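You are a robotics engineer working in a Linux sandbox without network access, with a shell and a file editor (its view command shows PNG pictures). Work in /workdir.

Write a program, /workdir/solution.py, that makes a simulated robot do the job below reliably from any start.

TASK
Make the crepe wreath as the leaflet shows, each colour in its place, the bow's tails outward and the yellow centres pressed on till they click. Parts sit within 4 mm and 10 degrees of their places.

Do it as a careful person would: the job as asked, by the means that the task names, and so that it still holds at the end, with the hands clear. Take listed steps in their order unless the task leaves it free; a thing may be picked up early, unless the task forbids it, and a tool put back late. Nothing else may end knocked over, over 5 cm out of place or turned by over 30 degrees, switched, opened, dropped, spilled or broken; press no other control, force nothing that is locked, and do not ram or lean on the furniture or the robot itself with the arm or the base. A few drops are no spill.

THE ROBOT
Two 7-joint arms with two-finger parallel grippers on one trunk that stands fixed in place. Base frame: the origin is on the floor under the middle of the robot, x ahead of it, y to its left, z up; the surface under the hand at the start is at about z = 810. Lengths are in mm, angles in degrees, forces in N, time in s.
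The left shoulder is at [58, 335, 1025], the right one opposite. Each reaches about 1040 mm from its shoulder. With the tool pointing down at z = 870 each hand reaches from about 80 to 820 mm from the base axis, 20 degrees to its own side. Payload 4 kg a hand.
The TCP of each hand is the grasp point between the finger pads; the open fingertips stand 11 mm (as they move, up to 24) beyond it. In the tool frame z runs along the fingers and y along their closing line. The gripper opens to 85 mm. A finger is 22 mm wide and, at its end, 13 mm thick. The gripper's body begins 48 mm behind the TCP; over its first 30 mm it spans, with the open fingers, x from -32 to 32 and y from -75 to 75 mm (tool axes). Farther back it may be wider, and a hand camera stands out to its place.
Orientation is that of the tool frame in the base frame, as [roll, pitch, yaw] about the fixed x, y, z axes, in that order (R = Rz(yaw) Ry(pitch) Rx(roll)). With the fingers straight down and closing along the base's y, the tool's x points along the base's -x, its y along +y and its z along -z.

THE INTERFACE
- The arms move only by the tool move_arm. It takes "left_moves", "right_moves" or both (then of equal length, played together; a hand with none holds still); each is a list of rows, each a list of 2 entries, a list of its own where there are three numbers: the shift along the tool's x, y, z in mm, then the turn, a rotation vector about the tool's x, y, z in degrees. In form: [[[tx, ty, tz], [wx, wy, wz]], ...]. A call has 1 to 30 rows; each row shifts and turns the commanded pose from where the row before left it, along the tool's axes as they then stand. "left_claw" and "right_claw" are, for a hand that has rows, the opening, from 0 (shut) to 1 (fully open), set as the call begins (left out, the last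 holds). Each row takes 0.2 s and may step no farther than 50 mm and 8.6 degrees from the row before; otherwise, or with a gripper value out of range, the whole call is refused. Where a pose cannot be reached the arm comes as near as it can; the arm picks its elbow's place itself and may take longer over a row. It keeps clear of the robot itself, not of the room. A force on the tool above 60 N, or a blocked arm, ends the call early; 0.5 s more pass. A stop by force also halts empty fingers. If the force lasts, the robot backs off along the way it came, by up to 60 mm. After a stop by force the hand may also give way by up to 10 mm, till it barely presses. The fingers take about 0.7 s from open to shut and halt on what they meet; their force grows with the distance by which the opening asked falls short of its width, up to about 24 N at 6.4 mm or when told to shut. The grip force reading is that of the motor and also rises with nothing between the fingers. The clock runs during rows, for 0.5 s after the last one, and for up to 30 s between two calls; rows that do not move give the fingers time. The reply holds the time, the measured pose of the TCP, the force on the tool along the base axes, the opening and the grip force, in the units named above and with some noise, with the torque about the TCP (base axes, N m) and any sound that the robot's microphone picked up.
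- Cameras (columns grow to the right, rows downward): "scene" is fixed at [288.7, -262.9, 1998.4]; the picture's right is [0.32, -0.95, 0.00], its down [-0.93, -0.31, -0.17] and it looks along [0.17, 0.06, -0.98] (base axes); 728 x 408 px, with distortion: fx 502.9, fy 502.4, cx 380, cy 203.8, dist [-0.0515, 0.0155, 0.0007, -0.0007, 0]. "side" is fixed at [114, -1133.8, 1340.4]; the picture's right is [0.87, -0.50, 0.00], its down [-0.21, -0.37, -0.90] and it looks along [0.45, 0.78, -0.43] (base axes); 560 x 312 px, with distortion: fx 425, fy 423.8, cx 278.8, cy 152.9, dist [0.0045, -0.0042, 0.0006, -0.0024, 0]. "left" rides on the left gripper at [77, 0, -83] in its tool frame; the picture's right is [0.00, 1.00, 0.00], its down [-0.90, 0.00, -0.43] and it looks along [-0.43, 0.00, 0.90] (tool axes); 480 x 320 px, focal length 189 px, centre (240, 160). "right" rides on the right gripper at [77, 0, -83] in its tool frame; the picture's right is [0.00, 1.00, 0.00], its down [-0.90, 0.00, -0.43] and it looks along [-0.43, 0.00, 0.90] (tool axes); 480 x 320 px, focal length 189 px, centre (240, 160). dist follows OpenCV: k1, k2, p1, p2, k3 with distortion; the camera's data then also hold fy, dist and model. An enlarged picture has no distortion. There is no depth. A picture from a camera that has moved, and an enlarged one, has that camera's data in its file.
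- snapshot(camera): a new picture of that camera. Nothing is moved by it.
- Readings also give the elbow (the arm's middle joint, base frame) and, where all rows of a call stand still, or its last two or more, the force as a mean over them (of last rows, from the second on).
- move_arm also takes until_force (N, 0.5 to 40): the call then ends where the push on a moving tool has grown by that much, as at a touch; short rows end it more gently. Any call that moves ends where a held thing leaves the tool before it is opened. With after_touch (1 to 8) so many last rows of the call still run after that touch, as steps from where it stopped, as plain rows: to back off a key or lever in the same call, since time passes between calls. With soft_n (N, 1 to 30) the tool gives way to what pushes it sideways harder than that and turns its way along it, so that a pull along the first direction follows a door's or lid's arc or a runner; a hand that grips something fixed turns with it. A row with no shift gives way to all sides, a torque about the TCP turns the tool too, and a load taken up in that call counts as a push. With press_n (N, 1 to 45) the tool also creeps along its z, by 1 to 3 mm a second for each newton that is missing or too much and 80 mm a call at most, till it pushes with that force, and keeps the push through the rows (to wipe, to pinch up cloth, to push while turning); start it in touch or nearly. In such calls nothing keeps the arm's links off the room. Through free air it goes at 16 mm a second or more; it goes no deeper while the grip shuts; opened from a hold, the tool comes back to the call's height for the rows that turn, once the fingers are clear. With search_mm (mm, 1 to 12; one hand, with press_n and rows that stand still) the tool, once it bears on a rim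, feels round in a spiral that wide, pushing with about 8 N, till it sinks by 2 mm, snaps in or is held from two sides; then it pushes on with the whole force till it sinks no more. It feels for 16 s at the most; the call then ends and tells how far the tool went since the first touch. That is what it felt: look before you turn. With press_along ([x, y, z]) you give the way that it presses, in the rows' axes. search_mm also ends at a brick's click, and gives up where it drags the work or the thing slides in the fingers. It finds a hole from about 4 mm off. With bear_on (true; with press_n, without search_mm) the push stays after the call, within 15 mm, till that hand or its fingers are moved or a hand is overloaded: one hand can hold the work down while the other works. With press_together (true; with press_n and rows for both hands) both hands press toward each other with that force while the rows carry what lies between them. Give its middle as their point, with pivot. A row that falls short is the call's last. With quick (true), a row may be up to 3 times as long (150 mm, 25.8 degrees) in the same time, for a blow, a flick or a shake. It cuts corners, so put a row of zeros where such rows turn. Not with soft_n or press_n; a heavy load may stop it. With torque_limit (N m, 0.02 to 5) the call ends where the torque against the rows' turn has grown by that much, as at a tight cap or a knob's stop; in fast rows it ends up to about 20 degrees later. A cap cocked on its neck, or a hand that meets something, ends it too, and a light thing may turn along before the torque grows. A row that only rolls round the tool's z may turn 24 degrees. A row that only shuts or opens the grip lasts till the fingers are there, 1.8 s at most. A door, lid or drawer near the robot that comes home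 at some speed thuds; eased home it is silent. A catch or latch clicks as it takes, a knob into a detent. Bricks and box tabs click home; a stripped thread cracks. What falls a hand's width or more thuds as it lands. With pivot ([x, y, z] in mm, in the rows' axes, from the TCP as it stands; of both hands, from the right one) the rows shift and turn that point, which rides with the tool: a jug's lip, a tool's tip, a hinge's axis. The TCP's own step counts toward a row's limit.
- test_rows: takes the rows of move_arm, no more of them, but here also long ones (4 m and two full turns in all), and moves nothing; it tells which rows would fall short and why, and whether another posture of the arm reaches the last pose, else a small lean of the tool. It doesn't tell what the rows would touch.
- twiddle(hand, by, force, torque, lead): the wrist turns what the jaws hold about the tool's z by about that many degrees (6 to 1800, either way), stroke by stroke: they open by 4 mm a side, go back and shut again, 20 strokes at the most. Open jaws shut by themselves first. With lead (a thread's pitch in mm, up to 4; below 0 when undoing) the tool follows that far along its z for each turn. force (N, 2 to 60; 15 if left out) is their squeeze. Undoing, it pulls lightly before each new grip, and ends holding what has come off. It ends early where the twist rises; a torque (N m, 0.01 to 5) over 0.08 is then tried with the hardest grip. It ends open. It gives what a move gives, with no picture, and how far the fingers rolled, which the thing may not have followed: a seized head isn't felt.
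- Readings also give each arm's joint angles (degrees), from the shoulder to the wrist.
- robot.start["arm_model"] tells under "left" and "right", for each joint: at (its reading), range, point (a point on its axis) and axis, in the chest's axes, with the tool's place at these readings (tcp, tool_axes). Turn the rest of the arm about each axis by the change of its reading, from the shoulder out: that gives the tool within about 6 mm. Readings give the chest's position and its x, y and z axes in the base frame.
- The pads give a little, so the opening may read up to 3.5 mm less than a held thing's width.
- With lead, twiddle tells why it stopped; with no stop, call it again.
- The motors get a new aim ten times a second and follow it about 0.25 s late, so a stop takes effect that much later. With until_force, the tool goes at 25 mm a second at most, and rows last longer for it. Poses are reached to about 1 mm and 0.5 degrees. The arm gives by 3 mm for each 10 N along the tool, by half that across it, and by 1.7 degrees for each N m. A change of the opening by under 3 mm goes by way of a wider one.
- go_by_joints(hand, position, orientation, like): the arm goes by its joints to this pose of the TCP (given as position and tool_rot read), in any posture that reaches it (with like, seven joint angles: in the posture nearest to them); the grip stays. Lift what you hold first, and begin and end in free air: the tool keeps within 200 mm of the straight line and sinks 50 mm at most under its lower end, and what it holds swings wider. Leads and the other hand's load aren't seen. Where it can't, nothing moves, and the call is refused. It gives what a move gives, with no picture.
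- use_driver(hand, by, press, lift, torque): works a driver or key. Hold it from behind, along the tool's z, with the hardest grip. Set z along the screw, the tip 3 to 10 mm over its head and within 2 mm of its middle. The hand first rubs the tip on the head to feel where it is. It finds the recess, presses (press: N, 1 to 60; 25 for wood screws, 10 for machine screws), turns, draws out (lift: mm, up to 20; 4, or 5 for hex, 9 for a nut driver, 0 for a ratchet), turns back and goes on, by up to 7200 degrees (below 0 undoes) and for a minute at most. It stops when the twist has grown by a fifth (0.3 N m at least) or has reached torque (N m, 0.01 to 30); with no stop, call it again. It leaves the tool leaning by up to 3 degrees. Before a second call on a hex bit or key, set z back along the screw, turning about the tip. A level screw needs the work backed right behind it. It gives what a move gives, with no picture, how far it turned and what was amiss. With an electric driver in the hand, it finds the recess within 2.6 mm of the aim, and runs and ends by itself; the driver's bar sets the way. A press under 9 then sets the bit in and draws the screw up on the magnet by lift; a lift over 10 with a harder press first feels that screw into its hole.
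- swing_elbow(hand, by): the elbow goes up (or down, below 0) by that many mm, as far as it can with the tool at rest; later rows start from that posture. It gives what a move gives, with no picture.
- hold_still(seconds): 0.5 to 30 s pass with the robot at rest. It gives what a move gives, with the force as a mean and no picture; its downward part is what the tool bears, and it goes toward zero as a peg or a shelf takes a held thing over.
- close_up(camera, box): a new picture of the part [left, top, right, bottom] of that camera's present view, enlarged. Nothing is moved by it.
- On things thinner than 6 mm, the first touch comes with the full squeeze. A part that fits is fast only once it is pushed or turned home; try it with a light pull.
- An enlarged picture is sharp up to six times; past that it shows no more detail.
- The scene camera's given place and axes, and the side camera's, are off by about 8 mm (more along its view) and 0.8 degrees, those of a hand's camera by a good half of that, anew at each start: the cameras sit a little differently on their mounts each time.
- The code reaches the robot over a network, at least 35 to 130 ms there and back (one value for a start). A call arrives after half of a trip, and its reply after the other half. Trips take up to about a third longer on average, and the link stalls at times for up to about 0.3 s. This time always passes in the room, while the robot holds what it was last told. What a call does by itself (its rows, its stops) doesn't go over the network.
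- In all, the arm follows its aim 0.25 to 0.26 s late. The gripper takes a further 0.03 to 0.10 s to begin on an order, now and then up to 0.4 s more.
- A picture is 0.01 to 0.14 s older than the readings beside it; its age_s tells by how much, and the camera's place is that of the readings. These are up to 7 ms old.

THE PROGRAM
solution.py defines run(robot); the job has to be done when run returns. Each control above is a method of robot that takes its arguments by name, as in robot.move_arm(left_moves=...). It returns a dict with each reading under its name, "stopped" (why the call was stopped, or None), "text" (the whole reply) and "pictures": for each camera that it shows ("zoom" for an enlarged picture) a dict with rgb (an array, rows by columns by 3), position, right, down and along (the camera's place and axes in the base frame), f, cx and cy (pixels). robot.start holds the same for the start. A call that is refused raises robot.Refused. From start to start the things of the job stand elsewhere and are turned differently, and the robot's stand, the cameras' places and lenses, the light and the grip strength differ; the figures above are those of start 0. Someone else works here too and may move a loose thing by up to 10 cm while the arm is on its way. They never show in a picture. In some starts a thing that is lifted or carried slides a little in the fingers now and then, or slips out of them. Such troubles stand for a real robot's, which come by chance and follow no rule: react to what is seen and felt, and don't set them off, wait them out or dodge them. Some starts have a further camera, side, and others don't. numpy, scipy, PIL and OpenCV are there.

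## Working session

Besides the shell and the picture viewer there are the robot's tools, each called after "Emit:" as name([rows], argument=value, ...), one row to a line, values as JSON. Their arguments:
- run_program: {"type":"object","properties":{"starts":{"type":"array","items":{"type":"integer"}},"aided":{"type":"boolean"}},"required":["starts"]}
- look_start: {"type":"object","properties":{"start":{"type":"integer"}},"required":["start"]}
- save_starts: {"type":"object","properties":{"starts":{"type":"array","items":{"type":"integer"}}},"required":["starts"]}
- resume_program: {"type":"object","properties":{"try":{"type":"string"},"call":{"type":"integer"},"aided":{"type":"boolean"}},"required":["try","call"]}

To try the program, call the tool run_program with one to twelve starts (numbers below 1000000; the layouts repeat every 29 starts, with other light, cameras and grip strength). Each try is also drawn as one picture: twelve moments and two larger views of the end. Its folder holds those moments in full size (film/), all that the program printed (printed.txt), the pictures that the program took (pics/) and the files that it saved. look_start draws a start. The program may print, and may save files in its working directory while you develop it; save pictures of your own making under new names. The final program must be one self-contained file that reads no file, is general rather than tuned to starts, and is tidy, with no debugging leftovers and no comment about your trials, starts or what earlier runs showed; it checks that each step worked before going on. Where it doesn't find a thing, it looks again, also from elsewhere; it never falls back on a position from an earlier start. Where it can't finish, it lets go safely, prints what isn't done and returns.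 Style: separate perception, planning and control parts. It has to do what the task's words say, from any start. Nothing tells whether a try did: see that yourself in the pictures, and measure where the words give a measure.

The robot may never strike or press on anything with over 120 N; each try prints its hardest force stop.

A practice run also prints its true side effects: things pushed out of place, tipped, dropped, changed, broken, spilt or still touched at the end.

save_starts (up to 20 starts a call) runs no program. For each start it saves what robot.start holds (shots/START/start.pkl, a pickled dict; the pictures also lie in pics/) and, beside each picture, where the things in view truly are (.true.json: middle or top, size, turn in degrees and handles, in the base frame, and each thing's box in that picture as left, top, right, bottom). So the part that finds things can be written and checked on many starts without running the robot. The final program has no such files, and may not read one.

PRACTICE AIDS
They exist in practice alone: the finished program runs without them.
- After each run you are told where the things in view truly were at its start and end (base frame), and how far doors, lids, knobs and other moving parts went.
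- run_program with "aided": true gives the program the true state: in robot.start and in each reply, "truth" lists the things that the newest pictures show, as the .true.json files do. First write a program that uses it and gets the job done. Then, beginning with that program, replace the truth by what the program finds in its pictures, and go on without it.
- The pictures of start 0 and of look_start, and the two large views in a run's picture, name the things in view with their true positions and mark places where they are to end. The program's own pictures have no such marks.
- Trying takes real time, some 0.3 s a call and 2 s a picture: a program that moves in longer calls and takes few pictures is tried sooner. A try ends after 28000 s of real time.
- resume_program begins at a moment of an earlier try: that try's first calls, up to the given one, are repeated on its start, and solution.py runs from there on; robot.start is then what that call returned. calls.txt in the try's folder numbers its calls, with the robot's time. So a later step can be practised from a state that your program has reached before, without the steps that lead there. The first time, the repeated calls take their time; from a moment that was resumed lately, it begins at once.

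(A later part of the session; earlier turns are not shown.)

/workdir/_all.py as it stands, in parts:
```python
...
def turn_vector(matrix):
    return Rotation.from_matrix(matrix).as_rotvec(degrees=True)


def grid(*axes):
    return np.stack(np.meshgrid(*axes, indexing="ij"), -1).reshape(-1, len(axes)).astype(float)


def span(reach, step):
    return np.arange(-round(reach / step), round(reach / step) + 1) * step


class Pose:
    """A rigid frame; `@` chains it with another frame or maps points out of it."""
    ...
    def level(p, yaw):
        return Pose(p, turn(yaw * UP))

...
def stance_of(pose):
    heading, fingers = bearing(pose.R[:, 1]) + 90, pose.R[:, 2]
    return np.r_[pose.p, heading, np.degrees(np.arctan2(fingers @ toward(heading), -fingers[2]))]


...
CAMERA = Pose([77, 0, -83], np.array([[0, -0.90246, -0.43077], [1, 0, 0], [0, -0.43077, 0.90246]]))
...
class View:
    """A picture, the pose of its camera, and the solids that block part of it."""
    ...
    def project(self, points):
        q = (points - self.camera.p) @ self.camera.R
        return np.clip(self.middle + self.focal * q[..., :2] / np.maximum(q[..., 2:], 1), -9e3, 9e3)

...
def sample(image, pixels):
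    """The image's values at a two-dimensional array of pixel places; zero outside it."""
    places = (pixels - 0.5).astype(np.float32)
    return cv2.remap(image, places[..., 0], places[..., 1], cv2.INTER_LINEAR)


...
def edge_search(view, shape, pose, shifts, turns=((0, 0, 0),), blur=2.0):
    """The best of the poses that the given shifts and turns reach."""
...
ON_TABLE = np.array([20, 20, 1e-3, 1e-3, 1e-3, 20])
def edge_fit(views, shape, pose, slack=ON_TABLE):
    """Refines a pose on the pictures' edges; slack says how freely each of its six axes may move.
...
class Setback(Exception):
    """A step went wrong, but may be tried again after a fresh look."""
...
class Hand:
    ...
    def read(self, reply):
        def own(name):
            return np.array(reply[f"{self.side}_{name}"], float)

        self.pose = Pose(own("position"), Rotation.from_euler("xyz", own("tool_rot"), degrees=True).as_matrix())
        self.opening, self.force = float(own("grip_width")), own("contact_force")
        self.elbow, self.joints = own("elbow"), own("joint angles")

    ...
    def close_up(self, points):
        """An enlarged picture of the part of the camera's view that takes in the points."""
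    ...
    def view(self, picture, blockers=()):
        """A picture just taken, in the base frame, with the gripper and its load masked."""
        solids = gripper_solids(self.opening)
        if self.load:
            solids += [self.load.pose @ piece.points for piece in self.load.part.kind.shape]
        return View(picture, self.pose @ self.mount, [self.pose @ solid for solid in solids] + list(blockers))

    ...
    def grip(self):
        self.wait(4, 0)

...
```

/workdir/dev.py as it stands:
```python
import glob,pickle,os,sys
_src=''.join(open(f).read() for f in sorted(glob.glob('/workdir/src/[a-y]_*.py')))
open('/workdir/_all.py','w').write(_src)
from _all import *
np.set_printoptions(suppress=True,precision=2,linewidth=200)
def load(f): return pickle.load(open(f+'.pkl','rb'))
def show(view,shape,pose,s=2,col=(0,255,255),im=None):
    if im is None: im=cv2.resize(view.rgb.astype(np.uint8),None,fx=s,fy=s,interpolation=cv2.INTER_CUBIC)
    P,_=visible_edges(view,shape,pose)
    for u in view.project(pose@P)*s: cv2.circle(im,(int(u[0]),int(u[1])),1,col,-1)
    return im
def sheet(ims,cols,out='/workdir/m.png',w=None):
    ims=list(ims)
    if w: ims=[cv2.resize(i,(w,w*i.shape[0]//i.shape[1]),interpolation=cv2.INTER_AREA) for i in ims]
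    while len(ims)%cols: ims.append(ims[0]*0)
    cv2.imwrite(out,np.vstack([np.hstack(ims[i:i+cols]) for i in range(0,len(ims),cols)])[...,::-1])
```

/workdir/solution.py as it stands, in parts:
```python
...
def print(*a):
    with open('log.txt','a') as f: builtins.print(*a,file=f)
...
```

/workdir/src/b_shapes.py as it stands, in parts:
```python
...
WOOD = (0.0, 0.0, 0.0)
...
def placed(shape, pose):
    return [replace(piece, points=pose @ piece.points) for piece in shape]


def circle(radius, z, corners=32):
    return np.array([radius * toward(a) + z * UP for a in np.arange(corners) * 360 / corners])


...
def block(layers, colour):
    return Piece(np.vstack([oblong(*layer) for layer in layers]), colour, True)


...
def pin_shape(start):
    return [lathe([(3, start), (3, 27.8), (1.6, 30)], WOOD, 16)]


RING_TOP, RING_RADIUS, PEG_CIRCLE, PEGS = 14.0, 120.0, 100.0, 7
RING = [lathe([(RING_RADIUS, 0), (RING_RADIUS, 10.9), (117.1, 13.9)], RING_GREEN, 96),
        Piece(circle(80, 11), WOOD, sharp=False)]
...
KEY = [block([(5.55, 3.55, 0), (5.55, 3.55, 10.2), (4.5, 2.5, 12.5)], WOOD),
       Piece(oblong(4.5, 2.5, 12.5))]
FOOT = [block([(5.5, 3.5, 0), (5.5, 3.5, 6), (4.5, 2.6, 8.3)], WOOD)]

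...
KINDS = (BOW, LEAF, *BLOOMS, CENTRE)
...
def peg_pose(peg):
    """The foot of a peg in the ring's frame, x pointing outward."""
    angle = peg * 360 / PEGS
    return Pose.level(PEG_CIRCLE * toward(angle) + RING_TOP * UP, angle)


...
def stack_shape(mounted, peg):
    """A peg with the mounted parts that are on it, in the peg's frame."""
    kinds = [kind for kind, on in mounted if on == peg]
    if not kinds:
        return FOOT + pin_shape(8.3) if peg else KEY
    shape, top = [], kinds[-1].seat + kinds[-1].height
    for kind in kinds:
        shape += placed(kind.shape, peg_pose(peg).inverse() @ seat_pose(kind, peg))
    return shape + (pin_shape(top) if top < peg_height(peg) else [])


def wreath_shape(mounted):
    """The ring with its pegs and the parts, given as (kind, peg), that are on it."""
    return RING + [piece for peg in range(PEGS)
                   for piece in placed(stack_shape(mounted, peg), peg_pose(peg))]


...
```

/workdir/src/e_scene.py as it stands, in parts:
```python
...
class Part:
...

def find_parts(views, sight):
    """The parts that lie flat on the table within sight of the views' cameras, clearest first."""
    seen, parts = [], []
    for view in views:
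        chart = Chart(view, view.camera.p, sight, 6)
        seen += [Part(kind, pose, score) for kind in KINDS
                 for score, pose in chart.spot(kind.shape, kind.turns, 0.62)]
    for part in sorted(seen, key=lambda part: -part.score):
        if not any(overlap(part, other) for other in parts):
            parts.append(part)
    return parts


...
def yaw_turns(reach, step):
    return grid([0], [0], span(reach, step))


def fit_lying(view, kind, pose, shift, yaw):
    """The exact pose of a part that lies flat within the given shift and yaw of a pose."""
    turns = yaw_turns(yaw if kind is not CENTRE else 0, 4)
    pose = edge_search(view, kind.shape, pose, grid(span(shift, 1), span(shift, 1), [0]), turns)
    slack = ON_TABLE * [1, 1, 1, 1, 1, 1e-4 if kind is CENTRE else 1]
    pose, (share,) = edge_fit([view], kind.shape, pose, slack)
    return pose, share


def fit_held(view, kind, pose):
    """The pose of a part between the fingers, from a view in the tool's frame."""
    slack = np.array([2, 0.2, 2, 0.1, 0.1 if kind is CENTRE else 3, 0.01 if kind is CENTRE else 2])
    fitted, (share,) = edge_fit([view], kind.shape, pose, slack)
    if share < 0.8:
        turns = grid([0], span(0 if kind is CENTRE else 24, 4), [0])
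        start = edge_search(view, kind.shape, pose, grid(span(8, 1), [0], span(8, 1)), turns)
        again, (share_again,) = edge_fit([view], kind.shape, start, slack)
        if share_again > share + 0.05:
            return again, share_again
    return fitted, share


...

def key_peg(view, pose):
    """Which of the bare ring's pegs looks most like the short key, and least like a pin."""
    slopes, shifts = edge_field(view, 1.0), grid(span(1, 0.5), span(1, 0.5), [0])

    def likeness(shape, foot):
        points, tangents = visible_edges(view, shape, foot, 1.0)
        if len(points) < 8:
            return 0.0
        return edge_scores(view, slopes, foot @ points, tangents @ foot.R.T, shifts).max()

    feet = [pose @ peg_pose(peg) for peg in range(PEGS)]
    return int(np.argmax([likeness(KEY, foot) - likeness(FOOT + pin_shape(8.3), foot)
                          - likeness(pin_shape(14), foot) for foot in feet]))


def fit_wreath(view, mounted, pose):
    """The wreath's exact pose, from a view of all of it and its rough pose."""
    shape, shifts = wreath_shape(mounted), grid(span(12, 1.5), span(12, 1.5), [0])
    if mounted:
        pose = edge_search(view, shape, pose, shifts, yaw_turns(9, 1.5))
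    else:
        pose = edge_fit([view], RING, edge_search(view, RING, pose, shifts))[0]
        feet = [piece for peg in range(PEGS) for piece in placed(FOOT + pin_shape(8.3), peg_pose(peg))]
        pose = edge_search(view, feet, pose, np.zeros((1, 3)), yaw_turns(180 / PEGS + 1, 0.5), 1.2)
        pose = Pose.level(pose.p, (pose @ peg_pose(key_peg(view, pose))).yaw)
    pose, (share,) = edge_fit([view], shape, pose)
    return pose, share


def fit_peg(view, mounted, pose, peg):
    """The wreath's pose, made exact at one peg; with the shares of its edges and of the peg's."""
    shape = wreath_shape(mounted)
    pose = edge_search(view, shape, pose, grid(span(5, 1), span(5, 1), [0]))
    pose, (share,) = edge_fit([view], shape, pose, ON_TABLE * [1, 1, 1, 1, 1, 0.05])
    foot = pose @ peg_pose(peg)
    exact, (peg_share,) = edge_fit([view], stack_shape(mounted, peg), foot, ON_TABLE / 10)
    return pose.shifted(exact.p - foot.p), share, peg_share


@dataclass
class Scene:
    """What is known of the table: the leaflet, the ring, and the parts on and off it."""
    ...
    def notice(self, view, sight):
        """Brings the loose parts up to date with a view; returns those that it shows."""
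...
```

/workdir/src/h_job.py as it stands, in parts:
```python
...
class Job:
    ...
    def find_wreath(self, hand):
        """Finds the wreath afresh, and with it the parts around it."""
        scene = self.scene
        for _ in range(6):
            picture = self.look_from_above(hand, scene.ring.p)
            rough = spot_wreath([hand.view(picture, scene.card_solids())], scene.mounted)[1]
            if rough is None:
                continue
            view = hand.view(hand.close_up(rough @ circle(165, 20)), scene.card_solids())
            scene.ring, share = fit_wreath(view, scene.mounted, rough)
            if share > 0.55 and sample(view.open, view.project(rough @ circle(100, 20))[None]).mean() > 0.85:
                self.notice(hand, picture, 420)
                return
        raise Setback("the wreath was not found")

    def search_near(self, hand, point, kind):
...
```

```bash
cd /workdir; python - <<'E'
s=open('src/e_scene.py').read()
a=s.index('def key_peg(');b=s.index('def fit_peg(')
s=s[:a]+'''def fit_wreath(view, mounted, pose):
    """The wreath's exact pose, from a view of all of it. A bare ring is turned to any of its pegs."""
    shifts = grid(span(12, 1.5), span(12, 1.5), [0])
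    if mounted:
        shape = wreath_shape(mounted)
        pose = edge_search(view, shape, pose, shifts, yaw_turns(9, 1.5))
    else:
        pins = [piece for peg in range(PEGS) for piece in placed(PIN, peg_pose(peg))]
        shape = RING + pins
        pose = edge_fit([view], RING, edge_search(view, RING, pose, shifts))[0]
        pose = edge_search(view, pins, pose, np.zeros((1, 3)), yaw_turns(180 / PEGS + 1, 0.5), 1.2)
    pose, (share,) = edge_fit([view], shape, pose)
    return pose, share


def key_likeness(view, foot):
    """How much better a bare peg's edges fit the short key than a pin."""
    shares = []
    for shape in (KEY, PIN):
        pose = edge_search(view, shape, foot, grid(span(2, 0.5), span(2, 0.5), [0]), blur=1.5)
        shares.append(edge_fit([view], shape, pose, ON_TABLE / 20)[1][0])
    return shares[0] - shares[1]


'''+s[b:]
open('src/e_scene.py','w').write(s)
s=open('src/b_shapes.py').read()
s=s.replace("FOOT = [block([(5.5, 3.5, 0), (5.5, 3.5, 6), (4.5, 2.6, 8.3)], WOOD)]","PIN = [block([(5.5, 3.5, 0), (5.5, 3.5, 6), (4.5, 2.6, 8.3)], WOOD)] + pin_shape(8.3)").replace("return FOOT + pin_shape(8.3) if peg","return PIN if peg")
open('src/b_shapes.py','w').write(s)
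s=open('src/h_job.py').read()
s=s.replace('''            if share > 0.55 and sample(view.open, view.project(rough @ circle(100, 20))[None]).mean() > 0.85:
                self.notice(hand, picture, 420)
                return
        raise Setback("the wreath was not found")
''','''            in_view = sample(view.open, view.project(rough @ circle(PEG_CIRCLE, 20))[None]).mean()
            if share > 0.55 and in_view > 0.8 and (scene.mounted or self.find_key(hand)):
                self.notice(hand, picture, 420)
                return
        raise Setback("the wreath was not found")

    def find_key(self, hand):
        """Turns the bare ring's frame to its key. False if no peg stands out as the key."""
        feet = [self.scene.ring @ peg_pose(peg) for peg in range(PEGS)]
        likeness = [key_likeness(hand.view(hand.close_up(foot @ circle(20, 15))), foot) for foot in feet]
        runner_up, key = np.argsort(likeness)[-2:]
        self.scene.ring = Pose.level(self.scene.ring.p, feet[key].yaw)
        return likeness[key] > max(0.05, likeness[runner_up] + 0.15)
''')
open('src/h_job.py','w').write(s)
E
cat > devtail.py <<'E'


# ---------------- development only ----------------
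import pickle, time, builtins, traceback, functools, copyreg
np.set_printoptions(suppress=True, precision=1, linewidth=250)
_S = dict(n=0, clock=0, truth=[], t0=time.time(), ev=[])
def _log(*a):
    with open('log.txt', 'a') as f: builtins.print('%.0f' % _S['clock'], *a, file=f)
def _enc(x):
    if isinstance(x, View): return ('V', cv2.imencode('.jpg', x.rgb.astype(np.uint8), [1, 98, cv2.IMWRITE_JPEG_SAMPLING_FACTOR, cv2.IMWRITE_JPEG_SAMPLING_FACTOR_444])[1], x.focal, x.middle, _enc(x.camera), np.packbits(x.open))
    if isinstance(x, Pose): return ('P', x.p, x.R)
    if isinstance(x, Kind): return ('K', KINDS.index(x))
    if isinstance(x, Part): return ('T', _enc(x.kind), _enc(x.pose), x.score, x.moves)
    if isinstance(x, Scene): return ('S', _enc(x.leaflet), _enc(x.ring), _enc(x.mounted), _enc(x.loose), x.outline)
    if isinstance(x, (list, tuple)): return ('L', [_enc(i) for i in x])
    return ('X', x)
def _fmt(x):
    if isinstance(x, Pose): return '%s y%.1f' % (x.p, x.yaw) if x.lean < 1 else '%s r%s' % (x.p, turn_vector(x.R))
    if isinstance(x, Kind): return x.name
    if isinstance(x, Part): return '%s%s:%.2f' % (x.kind.name[:3], x.pose.p[:2].astype(int), x.score)
    if isinstance(x, Hand): return x.side
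    if isinstance(x, Pick): return 'c%.1f %s %s g%d %s %s' % (x.cost, x.side, _fmt(x.part), x.grip.heading, x.stance, x.onward)
    if isinstance(x, (list, tuple)): return '(' + ' '.join(_fmt(i) for i in x[:24]) + ')'
    if isinstance(x, (float, np.floating)): return '%.2f' % x
    if isinstance(x, (View, Scene, Job, Grip, dict)): return ''
    return str(x)
def _record(name):
    f = globals()[name]
    def g(*a):
        r = f(*a); _S['n'] += 1
        pickle.dump((_enc(a), _enc(r), _S['truth']), open('v%03d_%s.pkl' % (_S['n'], name), 'wb'))
        _log('   v%03d' % _S['n'], name, _fmt(r)); return r
    globals()[name] = g
for _n in ('fit_lying', 'fit_held', 'fit_peg', 'fit_wreath', 'key_likeness', 'spot_wreath', 'find_parts', 'find_leaflet'): _record(_n)
def _trace(cls, name, args=True):
    f = getattr(cls, name)
    def g(self, *a, **k):
        _log('>', name, _fmt(a) if args else '', k or '')
        try: r = f(self, *a, **k)
        except Setback as e:
            if not getattr(e, 'seen', 0): _log('SETBACK', name, e); _S['ev'].append('%.0f:%s' % (_S['clock'], e)); e.seen = 1
            raise
        if r is not None: _log('<', name, _fmt(r))
        if r is False: _S['ev'].append('%.0f:%s' % (_S['clock'], name))
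        return r
    setattr(cls, name, g)
for _n in _TRACED.split():
    if hasattr(Job, _n): _trace(Job, _n)
_pp = plan_pick
def plan_pick(scene, *a):
    r = _pp(scene, *a); _log('   plan', _fmt(r)); pickle.dump(_enc(scene), open('scene_%04d.pkl' % _S['clock'], 'wb')); return r
_cm = camera_mount
def camera_mount(p):
    r = _cm(p); _log('   mount', r[0].p - CAMERA.p, '%.2f' % r[1]); return r
class _Robot:
    def __init__(s, r): s.r = r; s.start = r.start; s.Refused = r.Refused; s.n = 0
    def __getattr__(s, name):
        def g(**k):
            o = getattr(s.r, name)(**k); s.n += 1
            if 'clock' in o: _S['clock'] = o['clock']
            if o.get('truth'): _S['truth'] = o['truth']
            if name not in ('snapshot', 'close_up'):
                h = k.get('hand') or ('left' if 'left_moves' in k else 'right')
                R = Rotation.from_euler('xyz', o[h + '_tool_rot'], degrees=True).as_matrix()
                heard = [l for l in o['text'].split('\n') if 'heard' in l or 'search' in l or 'felt' in l]
                _log('      #%d' % s.n, name[:4], h[0], len(k.get(h + '_moves', [])), {q: round(v, 2) for q, v in k.items() if isinstance(v, (int, float))} or '', stance_of(Pose(o[h + '_position'], R)), 'F', o[h + '_contact_force'], 'w', o[h + '_grip_width'], 'j', np.array(o[h + '_joint angles']).astype(int), (o['stopped'] or '')[:110], *heard)
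            return o
        return g
_run = run
def run(robot):
    _Job = Job.__init__
    def init(self, r): _Job(self, r); _S['job'] = self
    Job.__init__ = init
    try: _run(_Robot(robot))
    except Exception: _log(traceback.format_exc()); raise
    finally:
        builtins.print('dev: mounted', len(_S['job'].scene.mounted), 'real %.0f cpu %.0f' % (time.time() - _S['t0'], time.process_time()), '; '.join(_S['ev'])[:500])
        _log('END', len(_S['job'].scene.mounted), _S['ev'])
E
cat > build.sh <<'E'
#!/bin/bash
cd /workdir; cat src/[a-y]_*.py > solution.py
if [ "$1" != final ]; then echo '_TRACED="do_step survey find_wreath find_key search_near pick examine take set_down sight_peg insert mount inspect recover withdraw cross_ check_wreath reseat"' >> solution.py; cat devtail.py >> solution.py; fi
python -c "import solution" && wc -l solution.py
E
chmod +x build.sh; ./build.sh; cat >> dev.py <<'E'
def dec(e):
    t=e[0]
    if t=='V':
        rgb=cv2.imdecode(e[1],1);v=View(dict(rgb=rgb,f=e[2],cx=e[3][0],cy=e[3][1]),dec(e[4]));v.open=np.unpackbits(e[5])[:v.open.size].reshape(v.open.shape);return v
    if t=='P': return Pose(e[1],e[2])
    if t=='K': return KINDS[e[1]]
    if t=='T': return Part(dec(e[1]),dec(e[2]),e[3],e[4])
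    if t=='S': return Scene(dec(e[1]),dec(e[2]),[tuple(m) for m in dec(e[3])],dec(e[4]),e[5])
    if t=='L': return [dec(i) for i in e[1]]
    return e[1]
def rec(f):
    a,r,t=pickle.load(open(f,'rb'));return dec(a),dec(r),t
def vis(f,s=1):
    a,r,t=rec(f);n=f.split('/')[-1][5:-4];v=a[0]
    if n in('fit_lying','fit_held','fit_seated'): im=show(v,a[1].shape,r[0],s)
    elif n in('fit_peg','fit_wreath'): im=show(v,wreath_shape([tuple(m) for m in a[1]]),r[0],s)
    elif n=='key_likeness': im=show(v,KEY,a[1],s)
    else:
        v=v[0] if isinstance(v,list) else v;im=cv2.resize(v.rgb.astype(np.uint8),None,fx=s,fy=s)
        if n=='find_parts':
            for p in r: u=v.project(p.pose.p)*s;cv2.putText(im,p.kind.name[:2]+'%d'%(p.score*100),(int(u[0]),int(u[1])),0,.4,(0,0,255))
    cv2.putText(im,f.split('/')[-2][4:]+' '+f.split('/')[-1][:-4],(4,14),0,.5,(255,255,255));return im
def views(run,nums,cols=4,s=1,w=None):
    sheet([vis(glob.glob(f'runs/{run}/v{n:03d}_*')[0],s) for n in nums],cols,w=w)
E
```

```text
1618 solution.py
```

Emit:
run_program(starts=[0,8,9,15], aided=true)

```text
start 0: the program ran to its end; ended at 919 s after 514 calls; force stops 0; side effects: none; picture: runs/011_start0/film.png
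truly, at the start (base frame, mm): wreath ring middle [544.0, -205.0, 832.0], turned -92.0 degrees; leaf pair middle [280.0, -340.0, 814.0], turned 81.0 degrees; pink crepe bloom middle [511.0, 8.0, 816.0], turned -102.0 degrees; leaf pair middle [450.0, -421.0, 814.0], turned -138.0 degrees; white crepe bloom middle [511.0, 144.0, 816.0], turned -83.0 degrees; leaf pair middle [719.0, -736.0, 814.0], turned -5.0 degrees; orange crepe bloom middle [666.0, 148.0, 816.0], turned -82.0 degrees; leaf pair middle [657.0, -570.0, 814.0], turned -53.0 degrees; pink crepe bloom middle [582.0, 239.0, 816.0], turned 3.0 degrees; leaf pair middle [811.0, -496.0, 814.0], turned 117.0 degrees; white crepe bloom middle [634.0, 45.0, 816.0], turned -4.0 degrees; leaf pair middle [537.0, -556.0, 814.0], turned -111.0 degrees; orange crepe bloom middle [357.0, -77.0, 816.0], turned 90.0 degrees; crepe bow middle [580.0, -425.0, 820.0], turned -173.0 degrees; small flower centre middle [311.0, 188.0, 817.0], turned -7.0 degrees; small flower centre middle [374.0, 88.0, 817.0], turned -105.0 degrees
truly, at the end (base frame, mm): wreath ring middle [545.0, -206.0, 832.0], turned -92.0 degrees; leaf pair middle [570.0, -109.0, 828.0], turned 76.0 degrees; pink crepe bloom middle [480.0, -283.0, 839.0], turned -136.0 degrees; leaf pair middle [634.0, -252.0, 828.0], turned 153.0 degrees; white crepe bloom middle [565.0, -304.0, 839.0], turned -137.0 degrees; leaf pair middle [636.0, -165.0, 828.0], turned 24.0 degrees; orange crepe bloom middle [484.0, -127.0, 839.0], turned -92.0 degrees; leaf pair middle [480.0, -283.0, 828.0], turned 50.0 degrees; pink crepe bloom middle [636.0, -165.0, 839.0], turned -46.0 degrees; leaf pair middle [484.0, -126.0, 828.0], turned 128.0 degrees; white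 crepe bloom middle [570.0, -109.0, 839.0], turned -3.0 degrees; leaf pair middle [565.0, -304.0, 828.0], turned -79.0 degrees; orange crepe bloom middle [634.0, -252.0, 839.0], turned 44.0 degrees; crepe bow middle [425.0, -203.0, 834.0], turned 178.0 degrees; small flower centre middle [564.0, -304.0, 853.0], turned -75.0 degrees; small flower centre middle [634.0, -252.0, 853.0], turned -164.0 degrees
dev: mounted 19 real 1371 cpu 175 400:the fingers missed the pink bloom; 411:the pink bloom is not where it was

start 8: the program ran to its end; ended at 883 s after 492 calls; force stops 0; side effects: none; picture: runs/011_start8/film.png
truly, at the start (base frame, mm): wreath ring middle [714.0, -176.0, 832.0], turned -90.0 degrees; leaf pair middle [503.0, -216.0, 814.0], turned -162.0 degrees; pink crepe bloom middle [425.0, 117.0, 816.0], turned -79.0 degrees; leaf pair middle [608.0, -567.0, 814.0], turned -114.0 degrees; white crepe bloom middle [509.0, 6.0, 816.0], turned 65.0 degrees; leaf pair middle [717.0, -391.0, 814.0], turned -111.0 degrees; orange crepe bloom middle [781.0, 4.0, 816.0], turned -86.0 degrees; leaf pair middle [591.0, -676.0, 814.0], turned -158.0 degrees; pink crepe bloom middle [559.0, 209.0, 816.0], turned 62.0 degrees; leaf pair middle [839.0, -649.0, 814.0], turned 163.0 degrees; white crepe bloom middle [633.0, 39.0, 816.0], turned -26.0 degrees; leaf pair middle [718.0, -613.0, 814.0], turned -79.0 degrees; orange crepe bloom middle [461.0, -104.0, 816.0], turned 101.0 degrees; crepe bow middle [854.0, -474.0, 820.0], turned -84.0 degrees; small flower centre middle [1014.0, 125.0, 817.0], turned 108.0 degrees; small flower centre middle [644.0, 158.0, 817.0], turned 157.0 degrees
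truly, at the end (base frame, mm): wreath ring middle [686.0, -167.0, 832.0], turned -93.0 degrees; leaf pair middle [620.0, -241.0, 828.0], turned -132.0 degrees; pink crepe bloom middle [619.0, -241.0, 839.0], turned -136.0 degrees; leaf pair middle [703.0, -265.0, 828.0], turned -80.0 degrees; white crepe bloom middle [703.0, -265.0, 839.0], turned 42.0 degrees; leaf pair middle [714.0, -71.0, 828.0], turned -106.0 degrees; orange crepe bloom middle [629.0, -85.0, 839.0], turned -92.0 degrees; leaf pair middle [779.0, -128.0, 828.0], turned -155.0 degrees; pink crepe bloom middle [779.0, -128.0, 839.0], turned 44.0 degrees; leaf pair middle [629.0, -85.0, 828.0], turned 126.0 degrees; white crepe bloom middle [714.0, -71.0, 839.0], turned -49.0 degrees; leaf pair middle [773.0, -215.0, 828.0], turned -29.0 degrees; orange crepe bloom middle [774.0, -215.0, 839.0], turned 47.0 degrees; crepe bow middle [567.0, -160.0, 834.0], turned 177.0 degrees; small flower centre middle [628.0, -85.0, 853.0], turned 23.0 degrees; small flower centre middle [774.0, -215.0, 853.0], turned 112.0 degrees
dev: mounted 19 real 1380 cpu 166 791:the fingers met something above the yellow centre; 845:sight_peg

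start 9: the program ran to its end; ended at 834 s after 492 calls; force stops 0; side effects: none; picture: runs/011_start9/film.png
truly, at the start (base frame, mm): wreath ring middle [558.0, -150.0, 832.0], turned -90.0 degrees; leaf pair middle [595.0, -301.0, 814.0], turned 179.0 degrees; pink crepe bloom middle [477.0, 72.0, 816.0], turned 58.0 degrees; leaf pair middle [504.0, -503.0, 814.0], turned -105.0 degrees; white crepe bloom middle [362.0, -85.0, 816.0], turned -122.0 degrees; leaf pair middle [585.0, -433.0, 814.0], turned -103.0 degrees; orange crepe bloom middle [684.0, 275.0, 816.0], turned 35.0 degrees; leaf pair middle [361.0, -527.0, 814.0], turned 164.0 degrees; pink crepe bloom middle [547.0, 231.0, 816.0], turned -18.0 degrees; leaf pair middle [551.0, -615.0, 814.0], turned 23.0 degrees; white crepe bloom middle [602.0, 88.0, 816.0], turned 177.0 degrees; leaf pair middle [378.0, -411.0, 814.0], turned -83.0 degrees; orange crepe bloom middle [287.0, 162.0, 816.0], turned -65.0 degrees; crepe bow middle [720.0, -476.0, 820.0], turned -102.0 degrees; small flower centre middle [431.0, 221.0, 817.0], turned -66.0 degrees; small flower centre middle [278.0, 66.0, 817.0], turned -113.0 degrees
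truly, at the end (base frame, mm): wreath ring middle [562.0, -151.0, 832.0], turned -89.0 degrees; leaf pair middle [500.0, -230.0, 828.0], turned -128.0 degrees; pink crepe bloom middle [500.0, -230.0, 839.0], turned 46.0 degrees; leaf pair middle [583.0, -53.0, 828.0], turned -102.0 degrees; white crepe bloom middle [585.0, -248.0, 839.0], turned -135.0 degrees; leaf pair middle [585.0, -248.0, 828.0], turned -77.0 degrees; orange crepe bloom middle [499.0, -74.0, 839.0], turned 0.0 degrees; leaf pair middle [653.0, -193.0, 828.0], turned 155.0 degrees; pink crepe bloom middle [652.0, -106.0, 839.0], turned -44.0 degrees; leaf pair middle [652.0, -106.0, 828.0], turned 27.0 degrees; white crepe bloom middle [582.0, -53.0, 839.0], turned 179.0 degrees; leaf pair middle [499.0, -73.0, 828.0], turned -51.0 degrees; orange crepe bloom middle [653.0, -193.0, 839.0], turned -135.0 degrees; crepe bow middle [442.0, -152.0, 834.0], turned -179.0 degrees; small flower centre middle [651.0, -106.0, 853.0], turned -100.0 degrees; small flower centre middle [585.0, -248.0, 853.0], turned -161.0 degrees
dev: mounted 19 real 1297 cpu 173 443:the fingers missed the pink bloom; 454:the pink bloom is not where it was

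start 15: the program ran to its end; ended at 916 s after 520 calls; force stops 0; side effects: none; picture: runs/011_start15/film.png
truly, at the start (base frame, mm): wreath ring middle [673.0, -292.0, 832.0], turned -88.0 degrees; leaf pair middle [742.0, -520.0, 814.0], turned 109.0 degrees; pink crepe bloom middle [655.0, -26.0, 816.0], turned -88.0 degrees; leaf pair middle [605.0, -514.0, 814.0], turned -101.0 degrees; white crepe bloom middle [599.0, 173.0, 816.0], turned 3.0 degrees; leaf pair middle [492.0, -285.0, 814.0], turned -66.0 degrees; orange crepe bloom middle [724.0, 228.0, 816.0], turned 144.0 degrees; leaf pair middle [396.0, -343.0, 814.0], turned -83.0 degrees; pink crepe bloom middle [429.0, 172.0, 816.0], turned -13.0 degrees; leaf pair middle [752.0, -639.0, 814.0], turned 22.0 degrees; white crepe bloom middle [766.0, 5.0, 816.0], turned -53.0 degrees; leaf pair middle [914.0, -758.0, 814.0], turned -178.0 degrees; orange crepe bloom middle [511.0, -6.0, 816.0], turned -125.0 degrees; crepe bow middle [902.0, -530.0, 820.0], turned -15.0 degrees; small flower centre middle [422.0, -107.0, 817.0], turned -50.0 degrees; small flower centre middle [619.0, 57.0, 817.0], turned 54.0 degrees
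truly, at the end (base frame, mm): wreath ring middle [676.0, -292.0, 832.0], turned -88.0 degrees; leaf pair middle [768.0, -332.0, 828.0], turned 159.0 degrees; pink crepe bloom middle [617.0, -372.0, 839.0], turned -132.0 degrees; leaf pair middle [764.0, -245.0, 828.0], turned -153.0 degrees; white crepe bloom middle [702.0, -389.0, 839.0], turned -43.0 degrees; leaf pair middle [702.0, -388.0, 828.0], turned -76.0 degrees; orange crepe bloom middle [611.0, -216.0, 839.0], turned 92.0 degrees; leaf pair middle [617.0, -372.0, 828.0], turned -126.0 degrees; pink crepe bloom middle [765.0, -245.0, 839.0], turned -43.0 degrees; leaf pair middle [695.0, -193.0, 828.0], turned 79.0 degrees; white crepe bloom middle [695.0, -193.0, 839.0], turned -88.0 degrees; leaf pair middle [611.0, -216.0, 828.0], turned 130.0 degrees; orange crepe bloom middle [768.0, -332.0, 839.0], turned -177.0 degrees; crepe bow middle [556.0, -296.0, 834.0], turned -178.0 degrees; small flower centre middle [617.0, -372.0, 853.0], turned -85.0 degrees; small flower centre middle [764.0, -245.0, 853.0], turned 37.0 degrees
dev: mounted 19 real 1380 cpu 157
```

View /workdir/runs/011_start8/film.png

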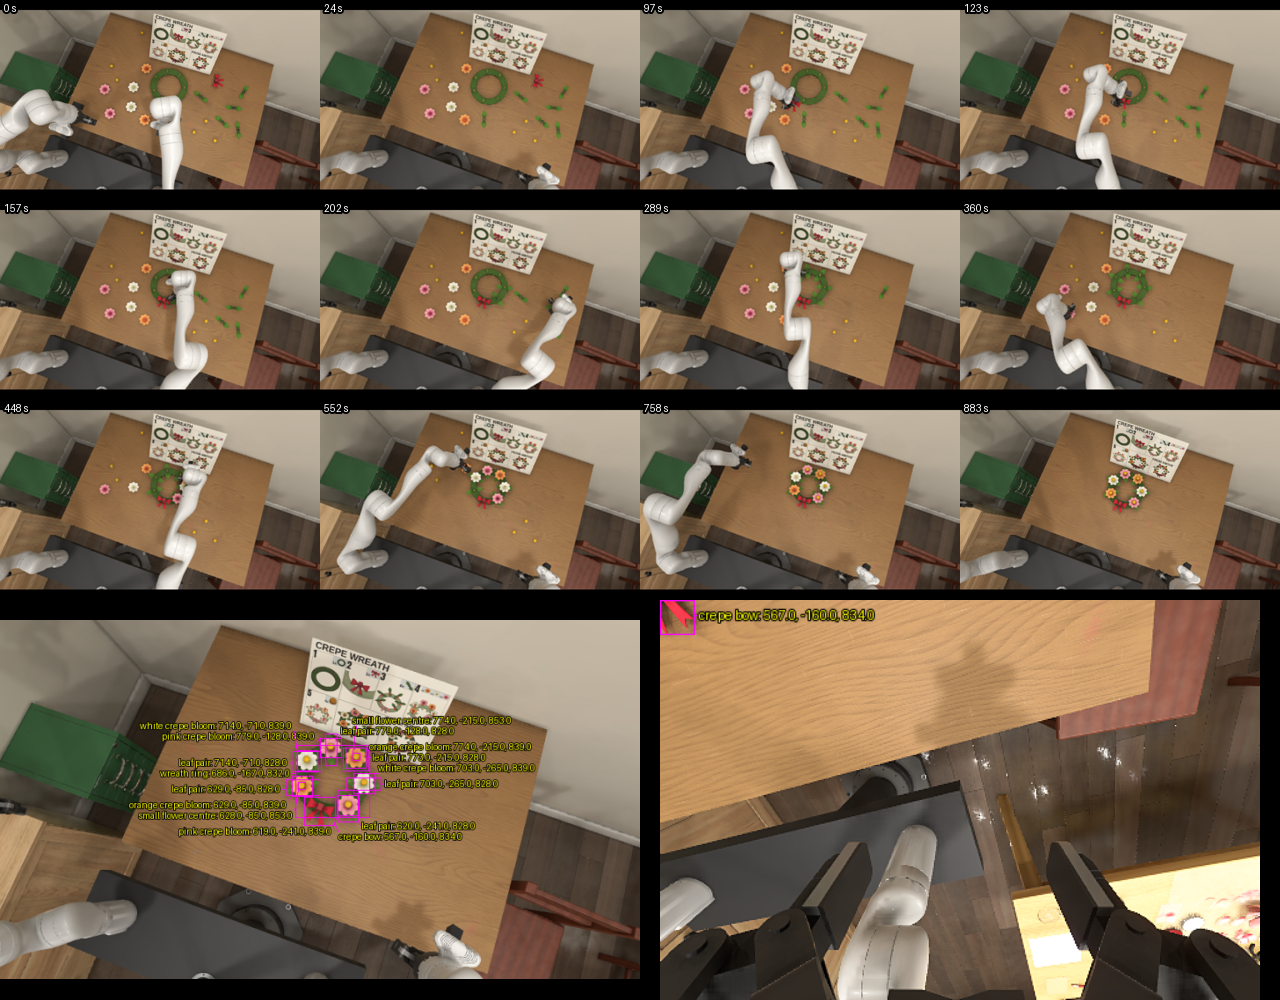

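```bash
cd /workdir; sed -n '/do_step (pink bloom 1)/,/do_step (white bloom 2)/p' runs/011_start0/log.txt | cut -c1-210; grep -h -A8 find_key runs/011_start*/log.txt | grep key_l | awk '{printf "%s ",$NF}'
```

```text
386 > do_step (pink bloom 1) 
386 > pick ((pin[583 237]:0.92 pin[512   8]:0.91) 1) 
386    plan c0.8 right pin[512   8]:0.91 g45 [512.1   8.5 840.5  45.    0. ] None
391       #208 move r 9 {'right_claw': 1.0} [513.2   6.8 909.1  44.8  -0. ] F [0.7, 0.0, 0.5] w 85.1 j [36 41  0 72  0 66  8] 
391 > examine (right pin[512   8]:0.91) 
391    v066 find_parts (whi[510 145]:0.88 pin[512   7]:0.83 whi[625  37]:0.74 yel[375  87]:0.67)
391    v067 fit_lying ([511.2   8.5 810. ] y-11.8 0.95)
391 < examine pin[511   8]:1.00
391    plan c0.8 right pin[511   8]:1.00 g45 [511.2   8.5 840.5  33.2   0. ] None
395       #210 move r 4 {'right_claw': 0.31} [511.    8.3 904.   33.1  -0.1] F [1.0, 0.6, 0.0] w 25.9 j [38 41  3 72 -2 66 -1] 
395 > take (right pin[511   8]:1.00  [511.2   8.5 840.5  33.2   0. ]) 
398       #211 move r 16 {'until_force': 3.5, 'right_claw': 0.31} [511.9   9.3 841.1  33.1  -0. ] F [0.4, -0.8, -0.1] w 25.9 j [38 45  3 77 -2 57 -1] 
400       #212 move r 4 {'right_claw': 0.0} [511.9   9.2 841.1  33.1  -0.1] F [-0.4, 0.0, -0.7] w 0.1 j [38 45  3 77 -2 57 -1] 
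400 SETBACK take the fingers missed the pink bloom
400 > recover () 
401       #213 move l 2  [ 291.4  503.3 1136.2   14.6    0.1] F [0.0, 0.3, -1.3] w 85.4 j [-48  -3 -10  93   0  90  23] 
402       #214 move r 2  [511.9   9.2 841.1  33.1  -0.1] F [-0.5, 0.5, -2.0] w 0.1 j [38 45  3 77 -2 57 -1] 
404       #215 move r 3 {'right_claw': 0.39} [511.9   9.2 841.1  33.1  -0.1] F [-0.9, -0.6, 0.0] w 32.8 j [38 45  3 77 -2 57 -1] 
405       #216 move r 4  [511.7   9.7 898.5  33.1  -0.1] F [0.3, 0.0, -0.6] w 32.8 j [38 41  3 73 -2 65 -2] 
405 > pick ((pin[511   8]:1.00 pin[583 237]:0.92) 1) 
405    plan c0.8 right pin[511   8]:1.00 g45 [511.2   8.5 840.5  33.2   0. ] None
407       #217 move r 3 {'right_claw': 1.0} [511.    8.1 910.1  33.1   0.1] F [0.2, -0.1, 0.2] w 85.2 j [38 40  2 72 -2 66 -2] 
407 > examine (right pin[511   8]:1.00) 
407    v068 find_parts (whi[510 145]:0.87 pin[548  57]:0.87 yel[373  87]:0.64)
407    v069 fit_lying ([511.    8.7 810. ] y-4.5 0.31)
407 > search_near (right [511.2   8.5 810. ] pink bloom) 
411       #219 move r 8  [ 360.1    8.3 1067.7   45.1   20. ] F [-0.1, 0.3, 1.0] w 85.2 j [46  6 -2 99  2 54 -5] 
411    v070 find_parts (whi[511 144]:0.94 whi[633  44]:0.93 pin[546  59]:0.91 yel[373  86]:0.90 yel[311 189]:0.86 ora[356 -78]:0.62)
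411 SETBACK examine the pink bloom is not where it was
411 > recover () 
416       #221 move l 2  [ 291.4  503.2 1136.3   15.1    0.1] F [0.3, -0.7, -0.4] w 85.4 j [-48  -3 -10  93   0  90  22] 
417       #222 move r 2  [ 360.3    8.3 1067.5   45.1   19.9] F [0.5, -0.7, -0.8] w 85.2 j [46  6 -2 99  2 54 -5] 
417 > pick ((pin[583 237]:0.92 pin[546  59]:0.91) 1) 
417    plan c0.8 right pin[546  59]:0.91 g45 [546.4  59.3 840.5  45.    0. ] None
421       #223 move r 9 {'right_claw': 1.0} [547.9  58.  908.4  44.9   0.1] F [-0.3, 0.0, 0.5] w 85.2 j [39 49  1 55 -1 75  7] 
421 > examine (right pin[546  59]:0.91) 
421    v071 find_parts (whi[634  44]:0.87 whi[509 144]:0.82 pin[549  59]:0.79)
421    v072 fit_lying ([548.   58.1 810. ] y-11.4 0.98)
421 < examine pin[548  58]:1.00
421    plan c0.8 right pin[548  58]:1.00 g45 [548.   58.1 840.5  33.6   0. ] None
424       #225 move r 4 {'right_claw': 0.31} [549.4  58.6 903.8  33.7   0.1] F [-0.3, 0.0, 0.5] w 26.6 j [40 49  4 55 -3 74 -2] 
424 > take (right pin[548  58]:1.00  [548.   58.1 840.5  33.6   0. ]) 
428       #226 move r 16 {'until_force': 3.5, 'right_claw': 0.31} [548.7  58.8 841.1  33.7   0.1] F [-0.6, 0.3, 0.6] w 26.3 j [40 53  3 60 -3 66 -2] 
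430       #227 move r 4 {'right_claw': 0.0} [548.7  58.7 841.2  33.7   0.1] F [-0.2, -0.3, -0.3] w 15.3 j [40 53  3 60 -3 66 -2] 
430    v073 fit_lying ([547.8  58.1 810. ] y-11.9 0.79)
432       #229 move r 4  [547.   56.9 906.   33.7   0.1] F [1.0, 0.7, 0.4] w 15.3 j [39 49  3 56 -2 74 -3] 
432 < pick (right None)
432 > mount (right 1) 
432 > sight_peg (right 1) 
435       #230 move r 12  [ 430.9 -323.6  904.8   -1.5    0.2] F [-0.4, 0.2, 1.0] w 15.3 j [ 12  18  15 113  -6  48   4] 
435    v074 fit_held ([-1.1  0.  30.8] r[165.6  69.5   1.2] 0.93)
435    v075 fit_peg ([ 543.1 -205.4  810. ] y178.3 0.88 0.88)
435 < sight_peg True
435 > insert (right 1) {'search': None}
436       #232 move r 4  [ 480.3 -280.5  904.9   -1.1    0.3] F [-0.5, -0.9, -0.3] w 15.3 j [ 16  24  13 104  -7  52   0] 
438       #233 move r 6 {'until_force': 3.5} [ 477.9 -282.2  888.7   -1.1    0.2] F [-0.4, 0.2, 0.1] w 15.3 j [ 16  25  13 105  -7  49   0] 
439       #234 move r 2  [ 478.1 -282.2  889.    -1.1    0.2] F [0.1, 0.3, 0.4] w 15.3 j [ 16  25  13 105  -7  49   0] 
440       #235 move r 3  [ 479.3 -281.8  888.8   -1.1    0.2] F [0.9, 0.0, 0.0] w 15.3 j [ 16  25  13 105  -7  49   0] 
443       #236 move r 11 {'press_n': 8.0} [ 479.1 -281.8  863.7   -1.1    0.3] F [-1.6, 0.0, 8.5] w 15.3 j [ 15  28  12 107  -8  45   0] 
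444       #237 move r 2  [ 478.9 -281.9  863.8   -1.1    0.3] F [-0.5, -0.6, 5.1] w 15.3 j [ 15  28  12 107  -8  45   0] 
445       #238 move r 2  [ 479.  -281.9  863.8   -1.1    0.3] F [0.2, -0.3, 3.6] w 15.3 j [ 15  28  12 107  -8  45   0] 
446       #239 move r 2  [ 478.9 -281.9  863.9   -1.1    0.2] F [0.6, -0.6, 1.2] w 15.3 j [ 15  28  12 107  -8  45   0] 
446 < insert True
448       #240 move r 3 {'right_claw': 0.31} [ 478.9 -281.9  863.9   -1.1    0.2] F [0.3, -0.1, 0.8] w 26.7 j [ 15  28  12 107  -8  45   0] 
449       #241 move r 4  [ 479.5 -282.9  923.3   -1.1    0.2] F [0.0, 0.4, 0.7] w 26.7 j [ 16  22  13 102  -6  55   0] 
449 > inspect (right pink bloom 1) 
451       #242 move r 3 {'right_claw': 1.0} [ 479.4 -282.9  923.2   -1.1    0.2] F [-0.4, -0.7, -0.1] w 85.1 j [ 16  22  13 102  -6  55   0] 
451    v076 fit_peg ([ 543.  -205.9  810. ] y178.3 0.93 0.94)
451    v077 fit_lying ([ 478.3 -282.2  833. ] y178.4 0.97)
451 < inspect True
451 > do_step (white bloom 2) 
-0.52 -0.40 -0.46 0.48 -0.16 -0.40 -0.41 -0.38 -0.36 -0.40 -0.41 0.34 -0.12 -0.43 -0.41 -0.41 -0.35 -0.63 0.39 -0.23 -0.45 -0.37 -0.49 -0.31 -0.43 0.62 -0.14 -0.38 
```

```bash
cd /workdir; awk '$1>=783 && $1<=856' runs/011_start8/log.txt | grep -v "^[0-9]* <" | cut -c1-200 | sed 's/ j \[.*\] */ /' | head -70; cat > stat.py <<'E'
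import re,sys,glob,numpy as np,collections
np.set_printoptions(suppress=True,precision=2,linewidth=200)
D=collections.defaultdict(list)
for f in sorted(sum((glob.glob(f'runs/{r}*/log.txt') for r in sys.argv[1:]),[])):
    ctx=kind='';tag=f.split('/')[1]
    for l in open(f):
        m=re.match(r'\d+ > (\w+) \((.*)',l)
        if m:
            ctx=m[1]
            if ctx in('examine','take'): kind=m[2].split()[1][:3]
        m=re.match(r'\d+ +v(\d+) (fit_\w+|find_leaflet) \((.*)\)$',l)
        if m:
            w=m[3].split();at=f'{tag[:3]}_{tag[9:]}v{m[1]}'
            if m[2]=='fit_peg': D[ctx,'ring',kind].append((float(w[-2]),at));D[ctx,'peg',kind].append((float(w[-1]),at))
            elif m[2]=='find_leaflet': D['leaflet','',''].append((float(w[0]),at))
            else: D[ctx,m[2],kind if 'wre' not in m[2] else ''].append((float(w[-1]),at))
G=collections.defaultdict(list)
for k,v in D.items(): G[k[0],k[1],{'pin':'blo','whi':'blo','ora':'blo'}.get(k[2],k[2])]+=v
for k in sorted(G):
    v=sorted(G[k]);print(*k,len(v),'med %.2f'%v[len(v)//2][0],' '.join('%.2f@%s'%x for x in v[:3] if x[0]<.75) or 'min %.2f'%v[0][0])
E
mv stat.py stats.py; python stats.py 011
```

```text
784       #444 move l 3  [1001.   129.1  904.1  -14.8   55.2] F [0.4, 0.3, -0.2] w 84.8 
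784 > examine (left yel[1015  125]:0.71) 
784    v140 find_parts (yel[1014  125]:0.84)
784    v141 fit_lying ([1015.  124.  810.] y0.0 1.00)
784    plan c13.0 left yel[1014  124]:1.00 g345 [1001.2  127.7  834.3  345.    55. ] right
787       #446 move l 3 {'left_claw': 0.37} [999.7 124.8 902.8 -15.9  55.3] F [-9.3, -0.1, 4.2] w 35.3 
788       #447 move l 3  [999.6 125.6 902.4 -15.7  55.3] F [-8.9, 1.2, 4.1] w 35.3 
790       #448 move l 3  [999.6 125.8 902.4 -15.7  55.3] F [-9.3, 1.6, 4.3] w 35.3 
790 > take (left yel[1014  124]:1.00  [1001.2  127.7  834.3  345.    55. ]) 
791       #449 move l 17 {'until_force': 3.5, 'left_claw': 0.37} [1000.5  128.1  901.   -15.5   55.3] F [-0.8, 0.6, 0.6] w 33.4 stopped in row 3 (left hand): the force 
791 SETBACK take the fingers met something above the yellow centre
791 > recover () 
792       #450 move l 2  [1001.2  127.8  899.8  -14.7   55. ] F [0.5, 0.3, -0.1] w 32.0 
793       #451 move r 2  [ 288.5 -499.6 1138.3  -15.     0.2] F [0.3, 0.2, 0.0] w 84.8 
793 > pick ((yel[1014  124]:1.00) 6) 
793    plan c13.0 left yel[1014  124]:1.00 g345 [1001.2  127.7  834.3  345.    55. ] right
798       #452 move l 3 {'left_claw': 1.0} [1001.3  127.   904.6  -15.1   54.8] F [0.6, -0.2, 0.2] w 85.2 
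798 > examine (left yel[1014  124]:1.00) 
798    v142 find_parts (yel[1015  124]:0.86)
798    v143 fit_lying ([1014.6  123.8  810. ] y0.0 1.00)
798    plan c13.0 left yel[1014  123]:1.00 g345 [1000.8  127.5  834.3  345.    55. ] right
802       #454 move l 3 {'left_claw': 0.37} [999.9 128.1 898.7 -15.2  54.9] F [0.6, 0.1, 0.0] w 31.6 
802 > take (left yel[1014  123]:1.00  [1000.8  127.5  834.3  345.    55. ]) 
806       #455 move l 16 {'until_force': 3.5, 'left_claw': 0.37} [1001.6  127.6  834.3  -15.2   54.9] F [0.7, 0.2, -0.4] w 31.6 
808       #456 move l 4 {'left_claw': 0.0} [1001.6  127.8  834.3  -15.2   54.9] F [0.1, 0.0, 0.2] w 20.9 
808    v144 fit_lying ([1014.7  124.2  810. ] y-0.0 0.86)
810       #458 move l 4  [1000.1  127.7  897.4  -15.2   54.8] F [-0.5, -0.2, -0.6] w 20.9 
810 > set_down (left right) 
814       #459 move l 15  [595.4 -10.5 898.9 269.9  54.9] F [-0.1, 0.5, 0.0] w 20.9 
818       #460 move l 16 {'until_force': 3.5} [596.4 -11.3 834.2 269.9  54.9] F [-0.1, 0.3, 0.4] w 20.9 stopped in row 16 (left hand): the force on the tool changed by 
819       #461 move l 3 {'left_claw': 0.37} [595.2 -11.7 834.3 269.9  54.9] F [0.3, -0.2, 0.1] w 32.3 
821       #462 move l 4  [595.1 -10.8 897.2 269.5  55.1] F [-0.3, -1.7, 0.3] w 32.3 
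821 > pick ((yel[596 -24]:1.00) 6) 
821    plan c0.2 right yel[596 -24]:1.00 g105 [596.4 -24.9 835.6  30.1   0. ] None
827       #463 move l 22  [ 291.6  498.5 1142.    14.9    0. ] F [-0.5, 0.9, 0.0] w 32.3 
832       #464 move r 18 {'right_claw': 1.0} [596.4 -25.  905.5  30.1   0.2] F [0.3, 0.1, -0.6] w 84.8 
832 > examine (right yel[596 -24]:1.00) 
832    v145 find_parts (yel[595 -24]:0.67)
832    v146 fit_lying ([596.4 -24.6 810. ] y0.0 0.86)
832    plan c0.2 right yel[596 -24]:1.00 g30 [596.4 -24.6 835.6  30.    0. ] None
836       #466 move r 3 {'right_claw': 0.37} [596.4 -25.1 900.   30.1   0. ] F [0.2, 0.7, 0.1] w 32.1 
836 > take (right yel[596 -24]:1.00  [596.4 -24.6 835.6  30.    0. ]) 
839       #467 move r 16 {'until_force': 3.5, 'right_claw': 0.37} [596.2 -24.6 842.   30.1   0. ] F [-0.5, 0.1, 1.0] w 32.1 stopped in row 15 (right hand): the force on the to
841       #468 move r 4 {'right_claw': 0.0} [596.  -23.8 841.7  30.1   0. ] F [0.2, -0.8, -0.7] w 20.3 
841    v147 fit_lying ([596.  -23.8 810. ] y-0.0 0.99)
843       #470 move r 4  [596.  -23.6 906.1  30.1   0. ] F [0.2, 0.1, -0.9] w 20.3 
843 > mount (right 6) 
843 > sight_peg (right 6) 
845       #471 move r 6  [ 628.8 -159.6  905.6   23.9   -0. ] F [0.5, 0.3, 0.5] w 20.3 
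845    v148 fit_held ([ 0.7  0.  30.8] r[-173.7  -46.7   -0. ] 1.00)
845    v149 fit_peg ([ 724.  -182.2  810. ] y-179.6 0.16 0.13)
845 > find_wreath (right) 
848       #473 move r 7  [ 590.4 -101.5 1066.2   15.1   20. ] F [0.0, -0.3, 0.4] w 20.3 
848    v150 spot_wreath (0.55 [ 686.6 -166.9  810. ] y180.0)
848    v151 fit_wreath ([ 686.9 -166.4  810. ] y176.7 0.81)
848    v152 find_parts ()
848 > sight_peg (right 6) 
examine fit_lying blo 28 med 0.98 0.07@011_9v087 0.31@011_0v069
examine fit_lying bow 5 med 0.93 min 0.92
examine fit_lying lea 26 med 0.98 min 0.95
examine fit_lying yel 27 med 0.86 0.67@011_8v106 0.69@011_0v149 0.69@011_8v120
find_wreath fit_wreath  5 med 0.89 min 0.81
inspect fit_lying blo 24 med 0.98 min 0.84
inspect fit_lying bow 4 med 0.93 min 0.92
inspect fit_lying lea 24 med 0.86 min 0.81
inspect fit_lying yel 24 med 1.00 min 0.93
inspect peg blo 24 med 0.94 0.74@011_9v101
inspect peg bow 4 med 0.93 min 0.92
inspect peg lea 24 med 0.87 min 0.82
inspect peg yel 24 med 0.95 0.73@011_15v133 0.74@011_9v143
inspect ring blo 24 med 0.86 0.60@011_9v101 0.67@011_0v111 0.70@011_0v104
inspect ring bow 4 med 0.93 min 0.88
inspect ring lea 24 med 0.82 0.52@011_15v046 0.57@011_8v040 0.66@011_15v053
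inspect ring yel 24 med 0.82 0.65@011_9v143 0.72@011_0v153 0.72@011_8v124
leaflet   4 med 0.91 min 0.86
sight_peg fit_held blo 24 med 0.93 min 0.85
sight_peg fit_held bow 4 med 0.80 0.73@011_9v017
sight_peg fit_held lea 24 med 0.87 0.74@011_15v058
sight_peg fit_held yel 25 med 1.00 min 0.80
sight_peg peg blo 24 med 0.86 min 0.75
sight_peg peg bow 4 med 0.89 min 0.78
sight_peg peg lea 24 med 0.84 0.57@011_8v060 0.72@011_15v069
sight_peg peg yel 25 med 0.94 0.13@011_8v149 0.74@011_0v152
sight_peg ring blo 24 med 0.87 0.57@011_8v081 0.66@011_9v100
sight_peg ring bow 4 med 0.94 min 0.91
sight_peg ring lea 24 med 0.89 0.66@011_15v045 0.68@011_15v052 0.74@011_8v046
sight_peg ring yel 25 med 0.85 0.16@011_8v149 0.71@011_8v154 0.73@011_9v142
take fit_lying blo 24 med 0.84 0.70@011_0v101 0.74@011_15v095
take fit_lying bow 5 med 0.90 min 0.86
take fit_lying lea 26 med 0.80 0.59@011_15v057 0.62@011_15v043 0.62@011_15v050
take fit_lying yel 26 med 0.95 0.71@011_15v151
```

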